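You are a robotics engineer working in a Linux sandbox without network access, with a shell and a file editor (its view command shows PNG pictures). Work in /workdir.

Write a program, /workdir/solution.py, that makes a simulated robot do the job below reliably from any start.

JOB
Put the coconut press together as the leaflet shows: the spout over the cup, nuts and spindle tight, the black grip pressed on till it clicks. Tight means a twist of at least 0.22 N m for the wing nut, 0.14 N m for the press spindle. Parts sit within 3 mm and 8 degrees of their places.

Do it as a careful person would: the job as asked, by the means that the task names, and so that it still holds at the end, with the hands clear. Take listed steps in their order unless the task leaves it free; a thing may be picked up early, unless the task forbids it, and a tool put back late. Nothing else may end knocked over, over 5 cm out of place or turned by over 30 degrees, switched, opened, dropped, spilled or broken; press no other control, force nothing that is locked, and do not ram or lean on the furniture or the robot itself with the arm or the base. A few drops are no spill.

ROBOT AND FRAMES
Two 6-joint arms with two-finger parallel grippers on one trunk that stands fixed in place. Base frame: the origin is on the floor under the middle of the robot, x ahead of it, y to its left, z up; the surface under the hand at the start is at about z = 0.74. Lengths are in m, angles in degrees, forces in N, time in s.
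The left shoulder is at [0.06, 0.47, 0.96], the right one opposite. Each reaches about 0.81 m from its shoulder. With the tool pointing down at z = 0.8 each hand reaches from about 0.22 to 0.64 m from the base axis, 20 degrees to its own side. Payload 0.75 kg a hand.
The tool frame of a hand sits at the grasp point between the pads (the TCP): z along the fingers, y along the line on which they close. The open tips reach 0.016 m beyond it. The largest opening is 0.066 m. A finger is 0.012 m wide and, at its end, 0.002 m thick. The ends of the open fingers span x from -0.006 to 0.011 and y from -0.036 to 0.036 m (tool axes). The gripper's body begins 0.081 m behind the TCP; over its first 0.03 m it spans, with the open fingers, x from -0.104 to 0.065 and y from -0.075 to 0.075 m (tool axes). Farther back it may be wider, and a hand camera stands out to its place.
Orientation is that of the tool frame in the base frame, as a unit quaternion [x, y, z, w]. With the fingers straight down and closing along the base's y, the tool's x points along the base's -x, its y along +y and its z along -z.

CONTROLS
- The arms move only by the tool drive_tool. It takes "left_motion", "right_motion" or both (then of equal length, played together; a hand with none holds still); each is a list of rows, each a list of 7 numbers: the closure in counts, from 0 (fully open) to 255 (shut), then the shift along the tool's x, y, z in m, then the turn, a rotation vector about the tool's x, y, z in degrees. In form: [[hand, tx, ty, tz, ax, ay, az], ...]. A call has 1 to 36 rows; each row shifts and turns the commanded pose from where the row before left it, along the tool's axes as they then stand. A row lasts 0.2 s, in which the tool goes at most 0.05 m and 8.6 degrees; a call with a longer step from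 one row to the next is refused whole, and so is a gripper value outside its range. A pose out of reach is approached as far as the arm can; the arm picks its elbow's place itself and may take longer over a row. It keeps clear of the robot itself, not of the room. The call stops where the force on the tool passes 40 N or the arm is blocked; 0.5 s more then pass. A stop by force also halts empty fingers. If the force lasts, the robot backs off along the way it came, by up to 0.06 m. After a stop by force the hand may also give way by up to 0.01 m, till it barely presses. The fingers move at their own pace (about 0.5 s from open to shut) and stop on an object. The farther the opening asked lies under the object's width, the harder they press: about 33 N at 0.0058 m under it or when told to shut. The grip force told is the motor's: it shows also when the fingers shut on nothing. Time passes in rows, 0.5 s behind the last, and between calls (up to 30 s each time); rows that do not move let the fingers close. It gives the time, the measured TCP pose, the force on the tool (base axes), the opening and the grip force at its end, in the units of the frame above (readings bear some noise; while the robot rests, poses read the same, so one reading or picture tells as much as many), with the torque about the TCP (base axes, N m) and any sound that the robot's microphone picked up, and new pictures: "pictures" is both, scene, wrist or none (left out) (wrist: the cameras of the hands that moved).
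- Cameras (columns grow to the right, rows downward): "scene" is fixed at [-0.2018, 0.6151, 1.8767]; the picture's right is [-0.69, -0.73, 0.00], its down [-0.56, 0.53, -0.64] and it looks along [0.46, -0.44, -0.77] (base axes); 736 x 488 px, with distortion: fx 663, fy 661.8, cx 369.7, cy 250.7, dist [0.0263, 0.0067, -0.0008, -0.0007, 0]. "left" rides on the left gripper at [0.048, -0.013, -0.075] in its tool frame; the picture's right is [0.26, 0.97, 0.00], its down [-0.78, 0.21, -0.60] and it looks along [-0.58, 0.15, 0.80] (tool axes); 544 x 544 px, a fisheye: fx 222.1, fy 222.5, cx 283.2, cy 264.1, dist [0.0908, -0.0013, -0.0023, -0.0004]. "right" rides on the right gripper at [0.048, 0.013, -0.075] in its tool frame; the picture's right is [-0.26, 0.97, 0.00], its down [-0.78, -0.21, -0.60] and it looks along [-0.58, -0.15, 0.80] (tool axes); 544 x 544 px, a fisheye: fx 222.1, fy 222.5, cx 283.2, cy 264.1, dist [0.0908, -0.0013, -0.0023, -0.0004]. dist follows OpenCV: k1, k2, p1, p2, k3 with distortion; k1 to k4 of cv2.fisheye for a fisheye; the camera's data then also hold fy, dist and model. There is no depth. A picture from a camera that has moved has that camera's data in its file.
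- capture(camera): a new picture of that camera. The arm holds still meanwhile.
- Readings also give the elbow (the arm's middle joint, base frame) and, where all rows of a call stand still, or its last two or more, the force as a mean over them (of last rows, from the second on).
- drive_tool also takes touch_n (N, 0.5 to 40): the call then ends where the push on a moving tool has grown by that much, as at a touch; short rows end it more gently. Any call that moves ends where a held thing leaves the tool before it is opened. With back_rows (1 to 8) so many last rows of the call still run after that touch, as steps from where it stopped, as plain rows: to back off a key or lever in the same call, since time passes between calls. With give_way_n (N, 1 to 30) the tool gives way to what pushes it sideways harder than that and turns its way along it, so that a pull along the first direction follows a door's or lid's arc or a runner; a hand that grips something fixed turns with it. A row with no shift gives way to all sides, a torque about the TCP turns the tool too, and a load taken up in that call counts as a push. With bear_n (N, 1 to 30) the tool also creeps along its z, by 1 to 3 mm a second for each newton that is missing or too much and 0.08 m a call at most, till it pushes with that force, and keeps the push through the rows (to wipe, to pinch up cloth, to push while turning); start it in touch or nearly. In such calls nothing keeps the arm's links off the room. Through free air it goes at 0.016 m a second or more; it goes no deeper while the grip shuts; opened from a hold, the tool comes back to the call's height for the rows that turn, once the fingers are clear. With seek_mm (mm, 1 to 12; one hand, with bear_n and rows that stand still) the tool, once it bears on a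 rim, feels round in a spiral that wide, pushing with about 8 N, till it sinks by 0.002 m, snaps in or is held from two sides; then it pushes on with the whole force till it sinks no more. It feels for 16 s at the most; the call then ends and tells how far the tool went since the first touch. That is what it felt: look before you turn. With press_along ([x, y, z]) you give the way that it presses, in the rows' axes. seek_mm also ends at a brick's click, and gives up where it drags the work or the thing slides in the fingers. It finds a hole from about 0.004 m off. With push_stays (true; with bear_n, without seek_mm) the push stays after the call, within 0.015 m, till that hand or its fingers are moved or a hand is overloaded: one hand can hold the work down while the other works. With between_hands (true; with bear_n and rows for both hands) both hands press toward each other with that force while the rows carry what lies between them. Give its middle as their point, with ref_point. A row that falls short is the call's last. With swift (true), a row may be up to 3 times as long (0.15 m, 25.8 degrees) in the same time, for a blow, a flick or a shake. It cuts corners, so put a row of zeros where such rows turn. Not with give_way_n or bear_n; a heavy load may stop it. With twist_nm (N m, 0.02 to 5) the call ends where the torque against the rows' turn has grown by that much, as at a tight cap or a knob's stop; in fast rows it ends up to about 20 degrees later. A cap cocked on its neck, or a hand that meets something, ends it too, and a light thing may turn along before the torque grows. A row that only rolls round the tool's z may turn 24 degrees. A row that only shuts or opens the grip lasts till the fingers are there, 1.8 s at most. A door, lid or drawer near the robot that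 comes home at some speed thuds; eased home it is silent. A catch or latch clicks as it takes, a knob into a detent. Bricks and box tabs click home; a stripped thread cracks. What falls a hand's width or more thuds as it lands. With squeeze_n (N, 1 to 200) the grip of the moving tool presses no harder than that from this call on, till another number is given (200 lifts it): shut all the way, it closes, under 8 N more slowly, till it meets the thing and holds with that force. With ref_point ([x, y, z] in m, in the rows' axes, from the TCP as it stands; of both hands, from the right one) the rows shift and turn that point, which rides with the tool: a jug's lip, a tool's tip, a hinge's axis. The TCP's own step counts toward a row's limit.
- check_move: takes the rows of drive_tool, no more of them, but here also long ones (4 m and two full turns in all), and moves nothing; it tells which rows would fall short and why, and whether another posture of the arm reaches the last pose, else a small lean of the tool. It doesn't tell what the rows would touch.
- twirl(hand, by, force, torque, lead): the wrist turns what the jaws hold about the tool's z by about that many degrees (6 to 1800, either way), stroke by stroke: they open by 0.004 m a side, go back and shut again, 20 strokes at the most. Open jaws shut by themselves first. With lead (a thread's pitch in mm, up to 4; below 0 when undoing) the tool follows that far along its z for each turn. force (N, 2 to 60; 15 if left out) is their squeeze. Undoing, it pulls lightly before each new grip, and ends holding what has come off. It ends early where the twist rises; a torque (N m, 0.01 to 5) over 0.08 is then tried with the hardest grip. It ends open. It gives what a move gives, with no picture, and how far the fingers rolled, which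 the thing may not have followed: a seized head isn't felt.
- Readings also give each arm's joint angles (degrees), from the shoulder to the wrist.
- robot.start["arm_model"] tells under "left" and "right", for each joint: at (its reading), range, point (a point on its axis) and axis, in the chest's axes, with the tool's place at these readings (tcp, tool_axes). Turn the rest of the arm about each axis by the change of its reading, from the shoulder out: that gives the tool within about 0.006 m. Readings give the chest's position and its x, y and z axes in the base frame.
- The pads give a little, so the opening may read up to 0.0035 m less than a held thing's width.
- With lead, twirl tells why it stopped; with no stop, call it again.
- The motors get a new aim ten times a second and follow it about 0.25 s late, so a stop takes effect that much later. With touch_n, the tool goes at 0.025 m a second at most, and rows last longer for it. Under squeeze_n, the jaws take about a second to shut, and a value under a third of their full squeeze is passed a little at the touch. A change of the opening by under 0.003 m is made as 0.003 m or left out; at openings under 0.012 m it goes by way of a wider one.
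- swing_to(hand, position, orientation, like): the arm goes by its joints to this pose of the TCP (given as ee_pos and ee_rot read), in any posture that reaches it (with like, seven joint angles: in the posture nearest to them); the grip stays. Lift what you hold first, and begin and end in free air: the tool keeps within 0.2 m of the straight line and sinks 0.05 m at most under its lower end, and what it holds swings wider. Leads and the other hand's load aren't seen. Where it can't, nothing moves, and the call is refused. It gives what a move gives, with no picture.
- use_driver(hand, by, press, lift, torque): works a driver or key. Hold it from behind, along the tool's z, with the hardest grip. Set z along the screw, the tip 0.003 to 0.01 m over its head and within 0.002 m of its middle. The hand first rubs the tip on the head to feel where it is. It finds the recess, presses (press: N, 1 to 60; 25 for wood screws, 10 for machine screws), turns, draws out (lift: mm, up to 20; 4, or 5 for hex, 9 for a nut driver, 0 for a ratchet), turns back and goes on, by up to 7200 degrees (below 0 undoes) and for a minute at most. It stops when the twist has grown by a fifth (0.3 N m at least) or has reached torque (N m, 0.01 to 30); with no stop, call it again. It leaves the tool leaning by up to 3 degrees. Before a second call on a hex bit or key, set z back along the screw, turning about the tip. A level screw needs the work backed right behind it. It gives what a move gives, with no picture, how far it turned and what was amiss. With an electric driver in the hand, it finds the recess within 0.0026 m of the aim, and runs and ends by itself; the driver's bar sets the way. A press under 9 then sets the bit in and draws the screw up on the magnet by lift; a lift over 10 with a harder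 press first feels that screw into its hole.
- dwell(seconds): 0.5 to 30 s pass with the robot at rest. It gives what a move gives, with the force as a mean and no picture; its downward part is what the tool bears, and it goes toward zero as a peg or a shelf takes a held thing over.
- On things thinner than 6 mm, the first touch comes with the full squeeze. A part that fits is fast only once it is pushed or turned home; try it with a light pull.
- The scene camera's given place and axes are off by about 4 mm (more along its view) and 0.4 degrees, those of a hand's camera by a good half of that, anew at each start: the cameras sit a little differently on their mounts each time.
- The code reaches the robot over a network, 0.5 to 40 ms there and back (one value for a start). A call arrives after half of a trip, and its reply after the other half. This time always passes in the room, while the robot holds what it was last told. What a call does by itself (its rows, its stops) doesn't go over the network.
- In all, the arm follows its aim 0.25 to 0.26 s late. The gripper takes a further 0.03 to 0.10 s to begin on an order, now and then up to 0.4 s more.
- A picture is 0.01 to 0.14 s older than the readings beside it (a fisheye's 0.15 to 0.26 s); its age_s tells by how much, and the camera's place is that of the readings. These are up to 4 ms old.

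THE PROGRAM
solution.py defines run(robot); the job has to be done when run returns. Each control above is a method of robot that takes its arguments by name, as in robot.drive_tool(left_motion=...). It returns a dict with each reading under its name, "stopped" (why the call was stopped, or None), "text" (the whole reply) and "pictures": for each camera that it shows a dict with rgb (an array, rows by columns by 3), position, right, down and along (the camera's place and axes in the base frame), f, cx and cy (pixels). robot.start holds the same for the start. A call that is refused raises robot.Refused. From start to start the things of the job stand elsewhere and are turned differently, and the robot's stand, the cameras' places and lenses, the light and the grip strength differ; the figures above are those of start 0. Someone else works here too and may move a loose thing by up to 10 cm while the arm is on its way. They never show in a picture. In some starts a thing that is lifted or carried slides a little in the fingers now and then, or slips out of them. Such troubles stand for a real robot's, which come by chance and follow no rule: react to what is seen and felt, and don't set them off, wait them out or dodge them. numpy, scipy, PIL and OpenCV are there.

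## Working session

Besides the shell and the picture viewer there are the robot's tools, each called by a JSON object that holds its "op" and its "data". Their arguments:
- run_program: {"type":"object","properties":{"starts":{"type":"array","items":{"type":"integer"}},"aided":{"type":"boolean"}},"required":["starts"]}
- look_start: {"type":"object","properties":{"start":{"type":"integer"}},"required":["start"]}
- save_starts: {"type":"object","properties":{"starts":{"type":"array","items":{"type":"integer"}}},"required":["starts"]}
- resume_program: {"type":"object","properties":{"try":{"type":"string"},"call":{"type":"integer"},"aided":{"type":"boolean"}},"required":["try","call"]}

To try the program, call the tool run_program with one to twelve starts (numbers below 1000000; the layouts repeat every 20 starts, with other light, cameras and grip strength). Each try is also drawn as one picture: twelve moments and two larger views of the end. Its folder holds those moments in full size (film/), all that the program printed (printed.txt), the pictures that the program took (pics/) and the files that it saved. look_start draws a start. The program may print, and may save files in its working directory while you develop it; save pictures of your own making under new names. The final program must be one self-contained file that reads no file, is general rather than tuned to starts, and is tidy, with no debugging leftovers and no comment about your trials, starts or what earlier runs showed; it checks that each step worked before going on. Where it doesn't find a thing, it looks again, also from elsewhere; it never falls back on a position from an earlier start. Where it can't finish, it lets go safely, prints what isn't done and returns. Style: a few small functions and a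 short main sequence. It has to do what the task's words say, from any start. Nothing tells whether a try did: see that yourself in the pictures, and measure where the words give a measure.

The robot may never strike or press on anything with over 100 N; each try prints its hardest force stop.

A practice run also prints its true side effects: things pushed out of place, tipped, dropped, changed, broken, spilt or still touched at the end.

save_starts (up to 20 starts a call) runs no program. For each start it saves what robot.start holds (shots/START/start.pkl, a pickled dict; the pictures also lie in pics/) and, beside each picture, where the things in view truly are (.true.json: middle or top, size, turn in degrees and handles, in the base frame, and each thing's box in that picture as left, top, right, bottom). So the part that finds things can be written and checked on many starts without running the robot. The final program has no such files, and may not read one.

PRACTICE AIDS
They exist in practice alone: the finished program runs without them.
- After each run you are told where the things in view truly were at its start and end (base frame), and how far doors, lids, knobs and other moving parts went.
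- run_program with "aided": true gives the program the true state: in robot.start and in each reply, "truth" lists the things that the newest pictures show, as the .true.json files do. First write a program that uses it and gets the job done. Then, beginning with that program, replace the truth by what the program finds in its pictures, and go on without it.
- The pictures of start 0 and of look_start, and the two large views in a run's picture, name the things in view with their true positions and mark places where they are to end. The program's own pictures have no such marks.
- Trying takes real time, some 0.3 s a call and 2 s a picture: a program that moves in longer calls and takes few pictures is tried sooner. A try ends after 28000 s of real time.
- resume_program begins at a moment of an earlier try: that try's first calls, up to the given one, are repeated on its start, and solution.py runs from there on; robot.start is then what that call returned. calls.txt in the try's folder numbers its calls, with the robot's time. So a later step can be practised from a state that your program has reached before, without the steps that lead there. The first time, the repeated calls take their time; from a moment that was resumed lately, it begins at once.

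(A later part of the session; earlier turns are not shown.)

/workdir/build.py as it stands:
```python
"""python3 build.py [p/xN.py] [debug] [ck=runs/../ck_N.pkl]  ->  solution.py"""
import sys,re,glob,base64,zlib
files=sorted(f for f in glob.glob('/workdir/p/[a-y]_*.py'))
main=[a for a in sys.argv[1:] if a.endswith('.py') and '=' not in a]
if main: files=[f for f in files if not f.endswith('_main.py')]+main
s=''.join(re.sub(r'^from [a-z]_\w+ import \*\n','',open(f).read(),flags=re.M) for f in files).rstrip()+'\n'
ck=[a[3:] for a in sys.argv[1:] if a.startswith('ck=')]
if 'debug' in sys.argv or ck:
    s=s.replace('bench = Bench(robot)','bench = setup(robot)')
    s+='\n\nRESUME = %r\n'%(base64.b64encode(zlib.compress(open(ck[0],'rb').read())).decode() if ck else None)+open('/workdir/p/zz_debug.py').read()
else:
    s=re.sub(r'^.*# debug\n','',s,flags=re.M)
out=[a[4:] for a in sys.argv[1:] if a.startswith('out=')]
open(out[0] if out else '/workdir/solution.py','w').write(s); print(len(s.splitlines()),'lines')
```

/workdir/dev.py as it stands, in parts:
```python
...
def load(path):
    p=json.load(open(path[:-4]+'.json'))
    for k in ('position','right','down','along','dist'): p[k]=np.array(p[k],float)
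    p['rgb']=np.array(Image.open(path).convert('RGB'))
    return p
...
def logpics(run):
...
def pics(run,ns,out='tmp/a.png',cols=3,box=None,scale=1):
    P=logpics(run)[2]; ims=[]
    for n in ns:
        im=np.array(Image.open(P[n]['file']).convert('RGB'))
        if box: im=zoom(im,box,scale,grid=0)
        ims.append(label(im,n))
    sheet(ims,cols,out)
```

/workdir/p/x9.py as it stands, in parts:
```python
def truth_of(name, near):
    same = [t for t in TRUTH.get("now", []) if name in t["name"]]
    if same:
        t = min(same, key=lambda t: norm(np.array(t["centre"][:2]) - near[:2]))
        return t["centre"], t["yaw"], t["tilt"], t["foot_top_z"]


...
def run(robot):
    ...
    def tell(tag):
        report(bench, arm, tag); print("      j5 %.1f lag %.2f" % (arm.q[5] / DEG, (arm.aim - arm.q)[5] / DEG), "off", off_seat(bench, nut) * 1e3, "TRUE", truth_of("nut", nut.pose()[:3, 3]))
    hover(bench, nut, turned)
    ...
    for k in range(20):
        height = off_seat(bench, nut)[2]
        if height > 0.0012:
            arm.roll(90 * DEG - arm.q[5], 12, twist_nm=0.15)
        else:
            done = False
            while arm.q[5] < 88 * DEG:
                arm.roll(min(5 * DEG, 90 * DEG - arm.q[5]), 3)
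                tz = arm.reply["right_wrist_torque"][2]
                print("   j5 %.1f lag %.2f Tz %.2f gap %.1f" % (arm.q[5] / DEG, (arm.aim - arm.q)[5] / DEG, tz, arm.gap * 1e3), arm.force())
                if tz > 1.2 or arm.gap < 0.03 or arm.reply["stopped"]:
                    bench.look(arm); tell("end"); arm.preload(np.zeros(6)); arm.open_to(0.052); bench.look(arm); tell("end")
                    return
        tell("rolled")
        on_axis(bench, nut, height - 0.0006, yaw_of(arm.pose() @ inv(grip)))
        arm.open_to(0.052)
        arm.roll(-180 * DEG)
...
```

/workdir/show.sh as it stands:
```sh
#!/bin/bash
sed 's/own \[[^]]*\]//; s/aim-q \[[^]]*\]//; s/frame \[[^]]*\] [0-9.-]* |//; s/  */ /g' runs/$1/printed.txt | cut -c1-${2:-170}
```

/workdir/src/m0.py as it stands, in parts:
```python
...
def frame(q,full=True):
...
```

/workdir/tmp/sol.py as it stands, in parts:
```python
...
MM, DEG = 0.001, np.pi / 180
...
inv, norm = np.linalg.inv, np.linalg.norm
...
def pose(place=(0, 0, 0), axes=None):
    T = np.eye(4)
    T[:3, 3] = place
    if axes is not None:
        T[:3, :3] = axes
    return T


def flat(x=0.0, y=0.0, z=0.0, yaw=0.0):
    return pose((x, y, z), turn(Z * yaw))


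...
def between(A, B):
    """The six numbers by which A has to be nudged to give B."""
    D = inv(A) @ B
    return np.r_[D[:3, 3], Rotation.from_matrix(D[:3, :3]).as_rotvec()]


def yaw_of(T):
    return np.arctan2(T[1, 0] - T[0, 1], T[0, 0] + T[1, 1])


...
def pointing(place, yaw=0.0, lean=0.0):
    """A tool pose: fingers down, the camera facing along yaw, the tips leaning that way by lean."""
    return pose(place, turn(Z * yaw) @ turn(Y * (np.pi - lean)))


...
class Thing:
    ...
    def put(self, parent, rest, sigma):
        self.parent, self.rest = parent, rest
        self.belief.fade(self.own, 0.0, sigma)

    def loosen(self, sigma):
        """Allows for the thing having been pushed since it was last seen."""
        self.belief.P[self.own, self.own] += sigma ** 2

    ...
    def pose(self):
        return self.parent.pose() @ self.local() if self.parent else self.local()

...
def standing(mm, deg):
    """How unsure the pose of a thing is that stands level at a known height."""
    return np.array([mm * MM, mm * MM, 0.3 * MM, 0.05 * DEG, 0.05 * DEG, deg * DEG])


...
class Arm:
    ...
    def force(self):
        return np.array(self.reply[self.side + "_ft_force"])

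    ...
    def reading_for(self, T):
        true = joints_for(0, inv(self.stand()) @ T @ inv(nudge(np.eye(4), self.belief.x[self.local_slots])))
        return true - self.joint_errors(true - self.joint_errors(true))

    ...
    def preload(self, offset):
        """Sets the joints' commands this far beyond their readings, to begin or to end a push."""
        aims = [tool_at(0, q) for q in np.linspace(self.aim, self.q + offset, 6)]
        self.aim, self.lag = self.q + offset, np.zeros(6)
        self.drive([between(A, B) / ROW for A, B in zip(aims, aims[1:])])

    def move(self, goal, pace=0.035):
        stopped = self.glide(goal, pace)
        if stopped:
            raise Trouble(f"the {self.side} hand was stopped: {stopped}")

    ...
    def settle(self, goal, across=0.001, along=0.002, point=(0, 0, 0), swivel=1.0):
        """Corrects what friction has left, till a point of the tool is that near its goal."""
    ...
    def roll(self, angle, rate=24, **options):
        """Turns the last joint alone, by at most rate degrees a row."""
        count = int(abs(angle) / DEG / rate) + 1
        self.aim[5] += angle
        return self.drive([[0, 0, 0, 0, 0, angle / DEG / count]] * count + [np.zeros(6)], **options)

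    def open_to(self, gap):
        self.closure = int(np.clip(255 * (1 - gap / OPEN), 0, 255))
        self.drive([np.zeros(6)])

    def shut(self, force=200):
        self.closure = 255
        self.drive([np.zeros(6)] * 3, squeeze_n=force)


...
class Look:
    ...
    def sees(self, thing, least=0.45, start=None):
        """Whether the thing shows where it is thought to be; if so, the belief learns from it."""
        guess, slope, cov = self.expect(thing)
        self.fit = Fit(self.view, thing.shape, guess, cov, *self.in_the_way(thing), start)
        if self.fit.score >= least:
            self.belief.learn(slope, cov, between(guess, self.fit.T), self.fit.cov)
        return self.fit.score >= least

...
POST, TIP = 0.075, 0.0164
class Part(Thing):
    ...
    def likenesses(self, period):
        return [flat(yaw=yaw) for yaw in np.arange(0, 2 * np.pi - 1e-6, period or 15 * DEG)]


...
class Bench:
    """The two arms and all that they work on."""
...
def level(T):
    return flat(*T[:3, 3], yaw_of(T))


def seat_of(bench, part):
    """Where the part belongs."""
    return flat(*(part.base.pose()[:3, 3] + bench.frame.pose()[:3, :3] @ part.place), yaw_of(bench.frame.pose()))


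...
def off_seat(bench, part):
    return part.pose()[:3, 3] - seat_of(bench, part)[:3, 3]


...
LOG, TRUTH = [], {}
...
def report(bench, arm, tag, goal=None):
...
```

View /workdir/start0/pics/000_scene.png

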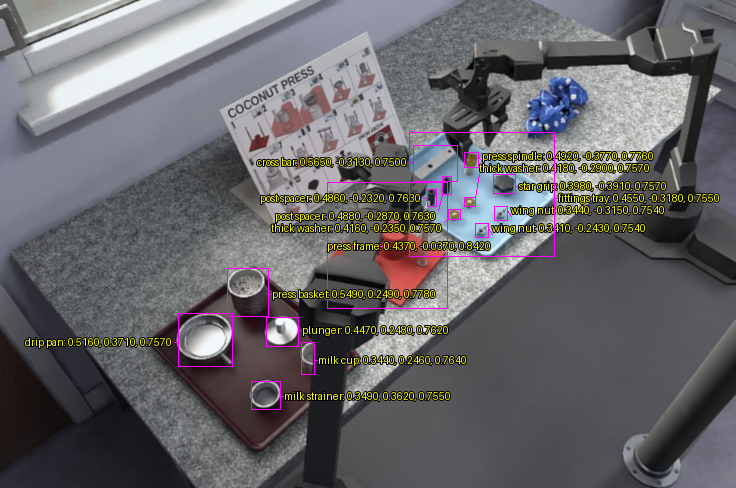

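```bash
cd /workdir && ls runs | tail -8 && ls runs/018_start3 && ./show.sh 018_start3 200 | tail -90
```

```text
013_start0
013_start3
014_start4
015_start4
016_start0
016_start3
017_start3
018_start3
calls.txt
film
film.png
log.pkl
pics
printed.txt
solution.py
 j5 -57.4 lag 0.34 Tz 0.03 gap 39.2 [-2.8 -4. 5.6]
 j5 -52.5 lag 0.39 Tz 0.08 gap 39.2 [-2.4 -2.6 6.9]
 j5 -47.7 lag 0.66 Tz 0.07 gap 39.2 [-1.7 -1.3 8.4]
 j5 -42.6 lag 0.57 Tz 0.04 gap 39.2 [-4.2 -3.8 0.7]
 j5 -37.8 lag 0.69 Tz 0.03 gap 39.2 [-5. -4.4 0.7]
 j5 -32.5 lag 0.42 Tz 0.03 gap 39.2 [-0.4 0.1 8.1]
 j5 -27.4 lag 0.37 Tz 0.04 gap 39.2 [-5.3 -6.9 -0.1]
 j5 -22.4 lag 0.30 Tz -0.02 gap 39.2 [-5. -3.7 -0.4]
 j5 -17.4 lag 0.33 Tz 0.04 gap 39.2 [-4.3 -4.5 -0.7]
 j5 -12.7 lag 0.61 Tz 0.08 gap 39.2 [-6.1 -5. -0.4]
 j5 -7.2 lag 0.18 Tz 0.06 gap 39.2 [-3.1 -3.2 3.2]
 j5 -2.4 lag 0.31 Tz 0.02 gap 39.2 [-5.1 -5. 1.7]
 j5 2.3 lag 0.62 Tz -0.01 gap 39.2 [-3.9 -3.1 4.5]
 j5 7.4 lag 0.54 Tz 0.03 gap 39.2 [-3. -1.1 5. ]
 j5 12.6 lag 0.37 Tz 0.03 gap 39.2 [-2.4 -1.7 7.5]
 j5 17.7 lag 0.21 Tz 0.04 gap 39.2 [-5.2 -6.8 -0.2]
 j5 22.6 lag 0.37 Tz 0.02 gap 39.2 [-2.2 -2.2 5.3]
 j5 27.4 lag 0.53 Tz 0.07 gap 39.2 [-5.5 -5.6 -0.1]
 j5 32.6 lag 0.33 Tz 0.00 gap 39.2 [-5.2 -4.8 0.1]
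 j5 37.6 lag 0.34 Tz 0.04 gap 39.2 [-1.3 0.7 8.5]
 j5 42.2 lag 0.78 Tz 0.03 gap 39.2 [-2.7 -2.5 0.5]
 j5 47.4 lag 0.49 Tz 0.03 gap 39.2 [-4.4 -3. 1.1]
 j5 52.2 lag 0.78 Tz 0.04 gap 39.2 [-3.1 -2.7 0. ]
 j5 57.7 lag 0.27 Tz 0.02 gap 39.2 [-2.6 -2.5 -0.5]
 j5 62.4 lag 0.54 Tz 0.05 gap 39.2 [-3.2 -2.7 0.3]
 j5 67.7 lag 0.23 Tz 0.04 gap 39.2 [-1.7 -1.5 0.1]
 j5 72.4 lag 0.56 Tz 0.02 gap 39.2 [-1. -0.6 2. ]
 j5 77.5 lag 0.47 Tz 0.06 gap 39.2 [-4.2 -4.1 -0.1]
 j5 82.5 lag 0.47 Tz 0.05 gap 39.2 [-6. -5.3 -0.2]
 j5 87.8 lag 0.16 Tz 0.09 gap 39.2 [-2.1 -1.3 1.6]
 j5 89.6 lag 0.56 Tz 0.05 gap 39.2 [-1.6 -1.1 5.7]
#626 rolled: tcp [408.57 -62.31 960.53] gap 39.2 F [-1.6 -1.1 5.7] T [-0.14 0.01 0.05] 
 j5 89.6 lag 0.56 off [ 0.16 -0.05 0.72] TRUE ([0.407, -0.058, 0.944], 52.0, 0, [0.933, 0.955])
 #629 sees frame True 0.84/0.30 moved [-0.24 -0.12 -0.04] | err [ 2. -4.8 0.5] tilt 0.2 true 0
 #629 sees wing nut True 0.56/1.00 moved [ 0.39 -0.11 0.18] | err [ 2.1 -5.4 1. ] tilt 0.0 true 0
#636 back: tcp [409.07 -62.8 963.43] gap 52.2 F [-0.3 -1.1 -1.3] T [ 0.06 -0.09 -0.03] 
 j5 -92.1 lag 0.15 off [ 0.16 -0.04 0.22] TRUE ([0.407, -0.058, 0.944], 52.0, 0, [0.933, 0.955])
#637 shut: tcp [408.77 -63.1 963.34] gap 39.2 F [1.5 2. 0. ] T [-0.17 0.05 0.01] 
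 j5 -92.1 lag 0.14 off [ 0.16 -0.04 0.22] TRUE ([0.407, -0.058, 0.944], 52.0, 0, [0.933, 0.955])
 j5 -87.2 lag 0.32 Tz 0.06 gap 39.2 [ 0.1 -0.3 -2.2]
 j5 -82.1 lag 0.20 Tz 0.06 gap 39.2 [2.3 0.8 0.5]
 j5 -77.5 lag 0.54 Tz 0.05 gap 39.2 [-1. -0.8 -1. ]
 j5 -72.4 lag 0.51 Tz 0.12 gap 39.2 [3.4 4.2 1.5]
 j5 -67.0 lag 0.08 Tz 0.03 gap 39.2 [-2.5 -3. -4.8]
 j5 -62.7 lag 0.75 Tz 0.01 gap 39.2 [-0.5 -1.1 0.4]
 j5 -57.1 lag 0.22 Tz 0.05 gap 39.2 [0.5 0.7 0.9]
 j5 -52.4 lag 0.51 Tz 0.08 gap 39.2 [ 2.1 0.4 -0.5]
 j5 -47.1 lag 0.20 Tz 0.02 gap 39.2 [-1.9 -1.8 -0.1]
 j5 -42.4 lag 0.45 Tz 0.09 gap 39.2 [1.8 1.3 1.9]
 j5 -37.2 lag 0.33 Tz 0.06 gap 39.2 [1.8 1.6 2.8]
 j5 -32.2 lag 0.27 Tz 0.02 gap 39.2 [-0.2 0.7 -0.4]
 j5 -27.5 lag 0.61 Tz 0.06 gap 39.2 [-0.7 -1.3 -5.3]
 j5 -22.4 lag 0.51 Tz 0.04 gap 39.2 [3.4 3. 1.2]
 j5 -17.3 lag 0.36 Tz 0.06 gap 39.2 [-0.2 -0.8 -1.2]
 j5 -12.3 lag 0.37 Tz 0.03 gap 39.2 [-1.2 -2.1 -4.7]
 j5 -7.4 lag 0.49 Tz 0.05 gap 39.2 [2.2 2.2 1.1]
 j5 -2.1 lag 0.19 Tz 0.05 gap 39.2 [2.4 2.3 0.5]
 j5 2.9 lag 0.16 Tz 0.05 gap 39.2 [ 1.1 1.6 -0.1]
 j5 7.5 lag 0.59 Tz 0.08 gap 39.2 [-0.7 -0.7 -1.1]
 j5 12.7 lag 0.42 Tz 0.00 gap 39.2 [-0.1 -1.4 -2. ]
 j5 17.7 lag 0.41 Tz 0.04 gap 39.2 [0.8 0.7 1.5]
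 j5 22.8 lag 0.32 Tz 0.06 gap 39.2 [1.3 1.8 1.2]
 j5 27.7 lag 0.34 Tz 0.04 gap 39.2 [ 0.2 0.2 -0.4]
 j5 32.5 lag 0.60 Tz 0.02 gap 39.2 [-0.8 -1.1 -0.8]
 j5 37.5 lag 0.62 Tz 0.09 gap 39.2 [ 2.7 2.9 -1.3]
 j5 42.4 lag 0.65 Tz 0.07 gap 39.2 [ -2. -3.3 -10.5]
 j5 47.5 lag 0.58 Tz 0.07 gap 39.2 [-1.5 -2.6 -7.6]
 j5 52.3 lag 0.78 Tz 0.10 gap 39.2 [ -2.5 -1.8 -10.2]
 j5 57.1 lag 0.97 Tz 0.11 gap 39.2 [-3.3 -3.8 -9.2]
 j5 61.7 lag 1.39 Tz 0.18 gap 39.2 [ 2.4 2.3 -2.5]
 j5 66.8 lag 1.29 Tz 0.21 gap 39.2 [ 1.8 0.9 -3.1]
 j5 71.5 lag 1.61 Tz 0.22 gap 39.2 [ 2.9 2.5 -3.4]
 j5 76.6 lag 1.45 Tz 0.14 gap 38.8 [ 1.5 1.3 -3.6]
 j5 82.6 lag 0.50 Tz 0.09 gap 38.2 [ 2.4 2.1 -1. ]
 j5 87.3 lag 0.82 Tz 0.08 gap 37.6 [ 0.7 -0.1 -4.2]
 j5 90.6 lag 0.24 Tz 0.04 gap 37.0 [ 0.8 0.5 -3.5]
#674 rolled: tcp [410.75 -64.32 966.22] gap 37.0 F [ 0.8 0.5 -3.5] T [ 0.07 -0.07 0.04] 
 j5 90.6 lag 0.24 off [ 0.16 -0.04 0.22] TRUE ([0.407, -0.058, 0.944], -108.0, 0, [0.933, 0.955])
 #677 sees frame True 0.77/0.33 moved [ 0.64 0.36 -0.15] | err [ 2.7 -4.5 0.5] tilt 0.2 true 0
 #677 sees wing nut True 0.36/1.00 moved [ 0.22 -0.17 0.1 ] | err [ 1.6 -5.3 0.4] tilt 0.0 true 0
#679 back: tcp [409.79 -63.07 962.35] gap 52.0 F [ 0.7 1.2 -0.9] T [-0.06 0.02 -0.01] 
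 j5 -86.9 lag -0.01 off [ 0.09 -0.06 -0.34] TRUE ([0.408, -0.058, 0.944], -106.0, 0, [0.933, 0.955])
#680 shut: tcp [408.97 -67.98 964.26] gap 11.4 F [-7.4 -9.5 -0.1] T [ 0.04 -0.03 -0.13] 
 j5 -86.3 lag -0.55 off [ 0.09 -0.06 -0.34] TRUE ([0.415, -0.053, 0.944], -101.0, 0, [0.933, 0.955])
 j5 -81.7 lag -0.23 Tz -0.06 gap 11.0 [-2.4 -5.9 1.8]
#682 end: tcp [409.67 -67.86 964.05] gap 11.0 F [-2.6 -4.7 1.7] T [-0.12 0.09 -0.05] 
 j5 -81.5 lag -0.38 off [ 0.09 -0.06 -0.34] TRUE ([0.415, -0.053, 0.944], -101.0, 0, [0.933, 0.955])
#685 end: tcp [410.46 -67.55 964.46] gap 52.4 F [ 0.6 0.9 -0.8] T [-0.09 0.03 0.01] 
 j5 -81.3 lag -0.24 off [ 0.09 -0.06 -0.34] TRUE ([0.415, -0.053, 0.944], -101.0, 0, [0.933, 0.955])
calls 685 cpu 3
```

```bash
cd /workdir && ls runs/018_start3/pics | head -60; cat runs/018_start3/calls.txt | tail -30 | cut -c1-200
```

```text
540_right.json
540_right.png
541_right.json
541_right.png
543_right.json
543_right.png
558_right.json
558_right.png
571_right.json
571_right.png
578_right.json
578_right.png
586_right.json
586_right.png
592_right.json
592_right.png
600_right.json
600_right.png
615_right.json
615_right.png
625_right.json
625_right.png
633_right.json
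633_right.png
645_right.json
645_right.png
689_right.json
689_right.png
738_right.json
738_right.png
743_right.json
743_right.png
746_right.json
746_right.png
656 1112.2 s drive_tool
657 1113.4 s drive_tool
658 1114.5 s drive_tool
659 1115.6 s drive_tool
660 1116.8 s drive_tool
661 1117.9 s drive_tool
662 1119.0 s drive_tool
663 1120.1 s drive_tool
664 1121.3 s drive_tool
665 1122.4 s drive_tool
666 1123.5 s drive_tool
667 1124.7 s drive_tool
668 1125.8 s drive_tool
669 1126.9 s drive_tool
670 1128.1 s drive_tool
671 1129.2 s drive_tool
672 1130.8 s drive_tool
673 1132.0 s drive_tool
674 1133.4 s drive_tool
675 1134.3 s drive_tool
676 1136.7 s drive_tool
677 1137.4 s drive_tool
678 1139.0 s drive_tool
679 1140.3 s drive_tool
680 1143.0 s drive_tool
681 1144.2 s drive_tool
682 1144.9 s drive_tool
683 1146.5 s drive_tool
684 1147.9 s drive_tool
685 1148.7 s drive_tool
```

```bash
cd /workdir && python3 - <<'E'
from dev import *
s,L,P=logpics('018_start3')
print(list(P))
pics('018_start3',list(P)[-6:],box=(150,100,420,370),scale=1.9)
E
```

```text
[485, 487, 502, 514, 521, 529, 535, 542, 557, 567, 574, 586, 629, 677, 682, 685]
```

View /workdir/tmp/a.png

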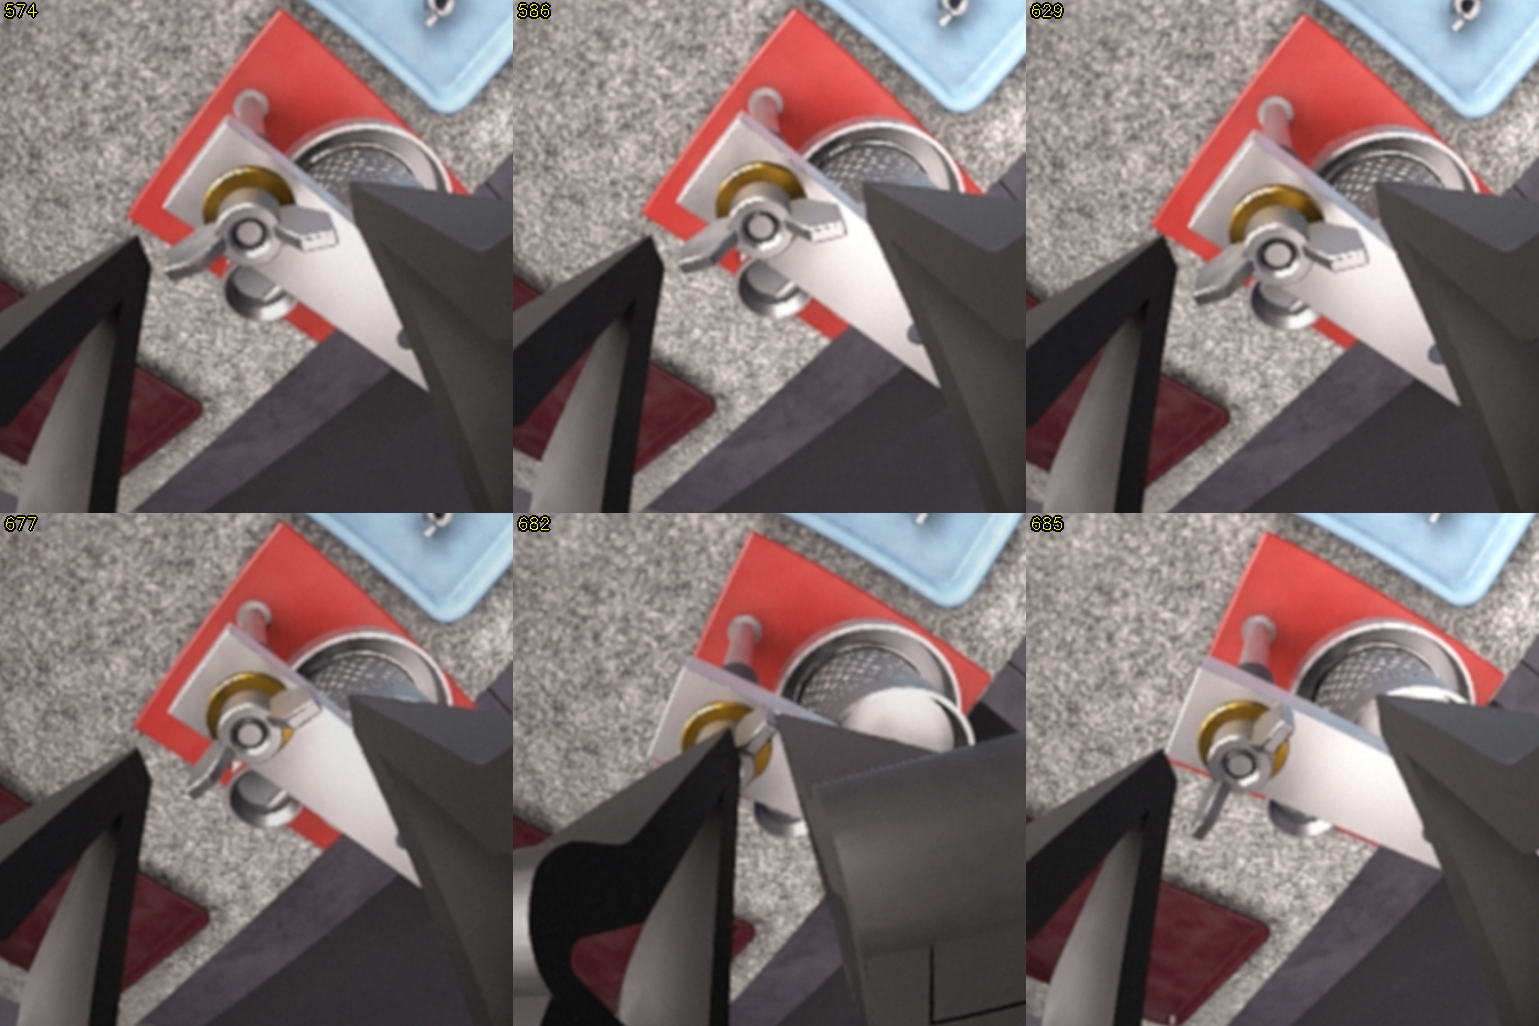

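```bash
cd /workdir && cat > mkck.py <<'E'
"""python3 mkck.py run n -> tmp/ck.pkl (state at the picture of call n)"""
import sys,pickle
s,L=pickle.load(open(f'/workdir/runs/{sys.argv[1]}/log.pkl','rb'))
have=[e['n'] for e in L if 'state' in e]
if len(sys.argv)<3: print(have); sys.exit()
e=[e for e in L if e['n']==int(sys.argv[2])][0]
pickle.dump(dict(e['state'],start=s),open('/workdir/tmp/ck.pkl','wb')); print('ok',e['state']['n'])
E
python3 mkck.py 018_start3 629
python3 - <<'E'
import pickle,glob,numpy as np
for f in sorted(glob.glob('/workdir/runs/*/log.pkl')):
    try:
        s,L=pickle.load(open(f,'rb'))
        print(f,[max(e['reply'].get(k+'_finger_force',0) for e in L) for k in('left','right')])
    except Exception as ex: print(f,'-')
E
cat > p/x10.py <<'E'
def truth_of(name, near):
    same = [t for t in TRUTH.get("now", []) if name in t["name"]]
    if same:
        t = min(same, key=lambda t: norm(np.array(t["centre"][:2]) - near[:2]))
        return t["centre"], t["yaw"], t["tilt"], t["foot_top_z"]


def run(robot):
    bench = Bench(robot)
    nut, arm = bench.nuts[0], bench.right
    def tell(tag):
        report(bench, arm, tag); print("      j5 %.1f lag %.2f" % (arm.q[5] / DEG, (arm.aim - arm.q)[5] / DEG), "off", off_seat(bench, nut) * 1e3, "yaw %.1f" % (yaw_of(nut.pose()) / DEG), "TRUE", truth_of("nut", nut.pose()[:3, 3]))
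    def see():
        look = bench.look(arm)
        bench.frame.loosen(standing(1, 0.3))
        nut.loosen(standing(0, 15))
        look.sees(bench.frame, 0.35)
        look.sees(nut, 0.3)
    def nearest(grip):
        return min((level(nut.pose()) @ T @ grip for T in nut.likenesses(nut.period)), key=lambda T: norm(between(arm.pose(), T)[3:]))
    def creep(limit, steps, step=2):
        gap = arm.gap
        for _ in range(steps):
            arm.roll(step * DEG, 3)
            tz = arm.reply["right_wrist_torque"][2]
            print("   j5 %.1f lag %.2f Tz %.2f gap %.1f ff %.1f" % (arm.q[5] / DEG, (arm.aim - arm.q)[5] / DEG, tz, arm.gap * 1e3, arm.reply["right_finger_force"]), arm.force())
            if tz > limit or arm.gap < gap - 0.0008 or arm.reply["stopped"]:
                break
    grip = pointing((0, 0, 0.012 + TIP), -90 * DEG)
    see()
    arm.settle(nearest(grip), 0.0006, 0.0015, (0, 0, 0.008))
    tell("back")
    arm.shut(15)
    print(arm.roll(100 * DEG - arm.q[5], 4, twist_nm=0.08))
    tell("stopped")
    arm.shut()
    tell("shut")
    creep(0.7, 30)
    bench.look(arm); tell("end")
    arm.preload(np.zeros(6))
    nut.put(bench.frame, inv(bench.frame.pose()) @ flat(*seat_of(bench, nut)[:3, 3], yaw_of(arm.pose() @ inv(grip))), standing(0.2, 5))
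    arm.open_to(0.052)
    arm.roll(-180 * DEG - 70 * DEG + 40 * DEG)
    see(); tell("seen")
    fork = pointing((0, 0, 0.009 + TIP), -20 * DEG) @ pose(-0.003 * X)
    goal = min((level(nut.pose()) @ T @ fork for T in nut.likenesses(nut.period)), key=lambda T: abs(arm.reading_for(T)[5] + 60 * DEG))
    arm.move(goal, 0.015)
    see()
    arm.settle(nearest(fork), 0.0006, 0.0015, (0, 0, 0.008))
    arm.open_to(0.022)
    bench.look(arm); tell("fork")
    for limit in (0.3, 0.45, 0.6, 0.8, 1.0, 1.3):
        creep(limit, 40)
        bench.look(arm); tell("limit %.2f" % limit)
    arm.preload(np.zeros(6))
    arm.open_to(0.052)
    bench.look(arm); tell("released")
E
python3 build.py p/x10.py ck=tmp/ck.pkl
```

```text
ok 629
/workdir/runs/002_start0/log.pkl -
/workdir/runs/003_start0/log.pkl -
/workdir/runs/004_start0/log.pkl -
/workdir/runs/005_start0/log.pkl -
/workdir/runs/006_start1/log.pkl -
/workdir/runs/006_start2/log.pkl -
/workdir/runs/006_start3/log.pkl -
/workdir/runs/006_start5/log.pkl -
/workdir/runs/006_start8/log.pkl -
/workdir/runs/006_start9/log.pkl -
/workdir/runs/007_start16/log.pkl [33.4, 33.5]
/workdir/runs/007_start2/log.pkl [0.2, 33.3]
/workdir/runs/007_start4/log.pkl [31.1, 31.3]
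/workdir/runs/007_start8/log.pkl [0.2, 33.4]
/workdir/runs/007_start9/log.pkl [33.5, 33.2]
/workdir/runs/008_start12/log.pkl [0.2, 30.7]
/workdir/runs/008_start2/log.pkl [0.2, 33.3]
/workdir/runs/009_start12/log.pkl [0.2, 30.3]
/workdir/runs/010_start12/log.pkl [0.2, 30.9]
/workdir/runs/010_start9/log.pkl [0.2, 33.7]
/workdir/runs/011_start12/log.pkl [30.8, 0.3]
/workdir/runs/012_start12/log.pkl [0.2, 30.5]
/workdir/runs/013_start0/log.pkl [33.7, 34.1]
/workdir/runs/013_start3/log.pkl [0.2, 27.4]
/workdir/runs/014_start4/log.pkl [0.3, 0.3]
/workdir/runs/015_start4/log.pkl [0.3, 0.2]
/workdir/runs/016_start0/log.pkl [33.7, 33.7]
/workdir/runs/016_start3/log.pkl [27.9, 27.7]
/workdir/runs/017_start3/log.pkl [0.2, 27.7]
/workdir/runs/018_start3/log.pkl [0.3, 27.5]
1511 lines
```

{"op": "resume_program", "data": {"try": "018_start3", "call": 629, "aided": true}}

```text
start 3: the program ran to its end; ended at 1086 s after 6 calls; force stops 0; side effects: press nut1 is still touched; picture: runs/019_start3/film.png
truly, at the start (base frame, m): press frame middle [0.46, 0.016, 0.842], turned -172.0 degrees; milk cup middle [0.343, 0.263, 0.764], turned -95.0 degrees; milk strainer middle [0.364, 0.376, 0.755], turned -95.0 degrees; drip pan middle [0.531, 0.362, 0.757], turned -95.0 degrees; press basket middle [0.547, 0.236, 0.778], turned -95.0 degrees; plunger middle [0.446, 0.25, 0.762], turned -95.0 degrees; post spacer middle [0.501, -0.178, 0.763], turned -89.0 degrees; post spacer middle [0.502, -0.233, 0.763], turned -89.0 degrees; cross bar middle [0.577, -0.262, 0.75], turned -89.0 degrees; thick washer middle [0.431, -0.179, 0.757], turned -89.0 degrees; thick washer middle [0.432, -0.234, 0.757], turned -89.0 degrees; wing nut middle [0.356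, -0.186, 0.754], turned -89.0 degrees; wing nut middle [0.357, -0.257, 0.754], turned -89.0 degrees; press spindle middle [0.503, -0.323, 0.776], turned -89.0 degrees; star grip middle [0.408, -0.335, 0.757], turned -89.0 degrees; fittings tray middle [0.467, -0.264, 0.755], turned -89.0 degrees
truly, at the end (base frame, m): press frame middle [0.334, -0.024, 0.842], turned 177.0 degrees; milk cup middle [0.337, 0.028, 0.773], turned 80.0 degrees; milk strainer middle [0.337, 0.028, 0.792], turned 51.0 degrees; drip pan middle [0.333, -0.042, 0.819], turned 178.0 degrees; press basket middle [0.333, -0.055, 0.85], turned -82.0 degrees; plunger middle [0.332, -0.054, 0.882], turned 81.0 degrees; post spacer middle [0.407, -0.058, 0.895], turned 178.0 degrees; post spacer middle [0.258, -0.051, 0.895], turned -48.0 degrees; cross bar middle [0.333, -0.054, 0.922], turned -3.0 degrees; thick washer middle [0.258, -0.051, 0.931], turned 87.0 degrees; thick washer middle [0.407, -0.057, 0.931], turned 177.0 degrees; wing nut middle [0.355, -0.186, 0.754], turned -89.0 degrees; wing nut middle [0.407, -0.058, 0.944], turned 52.0 degrees; press spindle middle [0.502, -0.324, 0.776], turned -89.0 degrees; star grip middle [0.407, -0.335, 0.757], turned -89.0 degrees; fittings tray middle [0.466, -0.264, 0.755], turned -89.0 degrees
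     #630 sees frame True 0.84/0.30 moved [ 0.14 -0.18 -0.1 ] own [-1.53  1.84  0.47 -0.11  0.2  -1.  ] | err [ 2.3 -4.9  0.5] tilt 0.2 true 0
     #630 sees wing nut True 0.57/1.00 moved [ 0.25 -0.08  0.07] own [ 0.04 -0.09  0.02  0.02  0.01  1.23] | err [ 2.2 -5.3  0.9] tilt 0.0 true 0
#633 back: frame [336.43 -28.93] 176.9 | tcp [409.56 -63.   962.41] gap 52.2 F [3.4 3.5 0.7] T [-0.02  0.06  0.01] aim-q [-0.13 -1.51  0.97  0.13 -0.46 -0.13]
      j5 -91.7 lag -0.13 off [ 0.1  -0.03  0.14] yaw 52.0 TRUE ([0.407, -0.058, 0.944], 52.0, 0, [0.933, 0.955])
Traceback (most recent call last):
  File "solution.py", line 1506, in run
    _plain_run(SPY)
    ~~~~~~~~~~^^^^^
  File "solution.py", line 1363, in run
    print(arm.roll(100 * DEG - arm.q[5], 4, twist_nm=0.08))
          ~~~~~~~~^^^^^^^^^^^^^^^^^^^^^^^^^^^^^^^^^^^^^^^^
  File "solution.py", line 756, in roll
    return self.drive([[0, 0, 0, 0, 0, angle / DEG / count]] * count + [np.zeros(6)], **options)
           ~~~~~~~~~~^^^^^^^^^^^^^^^^^^^^^^^^^^^^^^^^^^^^^^^^^^^^^^^^^^^^^^^^^^^^^^^^^^^^^^^^^^^
  File "solution.py", line 673, in drive
    return self.call("drive_tool", **{self.side + "_motion": rows}, pictures=pictures, **options)
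           ~~~~~~~~~^^^^^^^^^^^^^^^^^^^^^^^^^^^^^^^^^^^^^^^^^^^^^^^^^^^^^^^^^^^^^^^^^^^^^^^^^^^^^
  File "solution.py", line 665, in call
    self.take_in(getattr(self.robot, tool)(**arguments))
                 ~~~~~~~~~~~~~~~~~~~~~~~~~^^^^^^^^^^^^^
  File "solution.py", line 1408, in call
    r = getattr(self._r, name)(**kw)
Refused: the rows must be a list of 1 to 36 entries
calls 634 cpu 0
```

```bash
cd /workdir && sed -i 's/print(arm.roll(100 \* DEG - arm.q\[5\], 4, twist_nm=0.08))/arm.roll(90 * DEG, 12); print(arm.roll(100 * DEG - arm.q[5], 4, twist_nm=0.08))/' p/x10.py && python3 build.py p/x10.py ck=tmp/ck.pkl
```

```text
1511 lines
```

{"op": "resume_program", "data": {"try": "018_start3", "call": 629, "aided": true}}

```text
start 3: the program ran to its end; ended at 1192 s after 99 calls; force stops 0; side effects: none; picture: runs/020_start3/film.png
truly, at the start (base frame, m): press frame middle [0.46, 0.016, 0.842], turned -172.0 degrees; milk cup middle [0.343, 0.263, 0.764], turned -95.0 degrees; milk strainer middle [0.364, 0.376, 0.755], turned -95.0 degrees; drip pan middle [0.531, 0.362, 0.757], turned -95.0 degrees; press basket middle [0.547, 0.236, 0.778], turned -95.0 degrees; plunger middle [0.446, 0.25, 0.762], turned -95.0 degrees; post spacer middle [0.501, -0.178, 0.763], turned -89.0 degrees; post spacer middle [0.502, -0.233, 0.763], turned -89.0 degrees; cross bar middle [0.577, -0.262, 0.75], turned -89.0 degrees; thick washer middle [0.431, -0.179, 0.757], turned -89.0 degrees; thick washer middle [0.432, -0.234, 0.757], turned -89.0 degrees; wing nut middle [0.356, -0.186, 0.754], turned -89.0 degrees; wing nut middle [0.357, -0.257, 0.754], turned -89.0 degrees; press spindle middle [0.503, -0.323, 0.776], turned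 -89.0 degrees; star grip middle [0.408, -0.335, 0.757], turned -89.0 degrees; fittings tray middle [0.467, -0.264, 0.755], turned -89.0 degrees
truly, at the end (base frame, m): press frame middle [0.334, -0.024, 0.842], turned 177.0 degrees; milk cup middle [0.337, 0.028, 0.773], turned 80.0 degrees; milk strainer middle [0.338, 0.028, 0.792], turned 51.0 degrees; drip pan middle [0.333, -0.042, 0.819], turned 177.0 degrees; press basket middle [0.333, -0.055, 0.85], turned -82.0 degrees; plunger middle [0.332, -0.054, 0.882], turned 81.0 degrees; post spacer middle [0.407, -0.058, 0.895], turned 177.0 degrees; post spacer middle [0.258, -0.05, 0.895], turned -48.0 degrees; cross bar middle [0.333, -0.054, 0.922], turned -3.0 degrees; thick washer middle [0.258, -0.05, 0.931], turned 87.0 degrees; thick washer middle [0.407, -0.058, 0.931], turned 176.0 degrees; wing nut middle [0.355, -0.186, 0.754], turned -89.0 degrees; wing nut middle [0.407, -0.058, 0.944], turned -158.0 degrees; press spindle middle [0.502, -0.324, 0.776], turned -89.0 degrees; star grip middle [0.407, -0.335, 0.757], turned -89.0 degrees; fittings tray middle [0.466, -0.264, 0.755], turned -89.0 degrees
ap 23.4 F [ 0.  -2.5 -2.7] T [ 0.08 -0.01  0.56] aim-q [ 0.27 -0.27 -0.38  0.15 -0.06  4.71]
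      j5 51.3 lag 4.71 off [ 0.14 -0.03 -0.29] yaw 61.1 TRUE ([0.407, -0.058, 0.944], -127.0, 0, [0.933, 0.955])
   j5 52.8 lag 5.19 Tz 0.65 gap 23.6 ff 3.1 [ 1.6 -1.7  1.2]
   j5 54.6 lag 5.38 Tz 0.69 gap 23.6 ff 4.1 [ 1.  -1.9  1.3]
   j5 56.5 lag 5.52 Tz 0.64 gap 23.6 ff 3.7 [ 0.7 -2.7 -0.9]
   j5 58.9 lag 5.15 Tz 0.61 gap 23.6 ff 4.1 [ 2.1 -1.3  1.6]
   j5 59.8 lag 6.22 Tz 0.79 gap 23.8 ff 3.8 [ 1.9 -0.9  1. ]
   j5 61.4 lag 6.62 Tz 0.84 gap 23.8 ff 3.5 [-0.7 -4.9 -3.6]
#710 limit 0.80: frame [335.56 -28.66] 176.7 | tcp [412.35 -63.07 963.23] gap 23.8 F [-1.2 -3.4 -3.6] T [ 0.06 -0.19  0.77] aim-q [ 0.29 -0.2  -0.45  0.23 -0.12  6.26]
      j5 61.7 lag 6.26 off [ 0.14 -0.03 -0.29] yaw 61.1 TRUE ([0.407, -0.058, 0.944], -136.0, 0, [0.933, 0.955])
   j5 63.2 lag 6.81 Tz 0.87 gap 24.0 ff 4.8 [2.6 1.3 0.4]
   j5 65.2 lag 6.81 Tz 0.89 gap 24.0 ff 4.5 [ 0.4 -4.  -5.2]
   j5 67.1 lag 6.88 Tz 0.90 gap 24.0 ff 5.2 [-2.6 -5.4 -9.4]
   j5 68.5 lag 7.46 Tz 0.95 gap 24.2 ff 5.4 [-1.1 -5.4 -5.7]
   j5 70.4 lag 7.60 Tz 1.01 gap 24.4 ff 5.0 [-1.4 -6.1 -5.1]
#716 limit 1.00: frame [335.56 -28.66] 176.7 | tcp [412.42 -63.59 963.33] gap 24.4 F [-2.6 -6.9 -5.6] T [ 0.07 -0.21  0.98] aim-q [ 0.34 -0.1  -0.61  0.19 -0.06  7.27]
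      j5 70.7 lag 7.27 off [ 0.14 -0.03 -0.29] yaw 61.1 TRUE ([0.407, -0.058, 0.944], -145.0, 0, [0.933, 0.955])
   j5 71.9 lag 8.13 Tz 1.03 gap 24.4 ff 5.5 [-3.  -6.2 -4.9]
   j5 73.8 lag 8.25 Tz 1.11 gap 24.4 ff 5.7 [-1.6 -6.8 -5.1]
   j5 75.5 lag 8.49 Tz 1.14 gap 24.4 ff 6.1 [-2.6 -7.9 -6.2]
   j5 77.6 lag 8.44 Tz 1.15 gap 24.6 ff 6.5 [-2.7 -7.4 -5.7]
   j5 79.2 lag 8.80 Tz 1.25 gap 24.6 ff 6.5 [ 1.7 -2.6  0.5]
   j5 81.0 lag 9.03 Tz 1.26 gap 24.8 ff 6.8 [ 0.  -5.2 -0.7]
   j5 82.5 lag 9.48 Tz 1.28 gap 24.8 ff 7.0 [ 4.6 -1.4  3.6]
   j5 84.3 lag 9.70 Tz 1.32 gap 24.8 ff 7.3 [ 0.  -5.3 -1.3]
#725 limit 1.30: frame [335.56 -28.66] 176.7 | tcp [412.38 -64.22 963.54] gap 25.0 F [-0.2 -4.3 -1.8] T [ 0.07 -0.16  1.29] aim-q [ 0.39 -0.09 -0.6   0.19 -0.2   9.34]
      j5 84.7 lag 9.34 off [ 0.14 -0.03 -0.29] yaw 61.1 TRUE ([0.407, -0.058, 0.944], -158.0, 0, [0.933, 0.955])
#728 released: frame [335.56 -28.66] 176.7 | tcp [412.2  -64.11 963.39] gap 52.6 F [ 1.7  0.7 -0.1] T [-0.06  0.03  0.02] aim-q [-0.11 -0.02 -0.    0.25 -0.01  0.73]
      j5 83.9 lag 0.73 off [ 0.14 -0.03 -0.29] yaw 61.1 TRUE ([0.407, -0.058, 0.944], -158.0, 0, [0.933, 0.955])
calls 728 cpu 1
```

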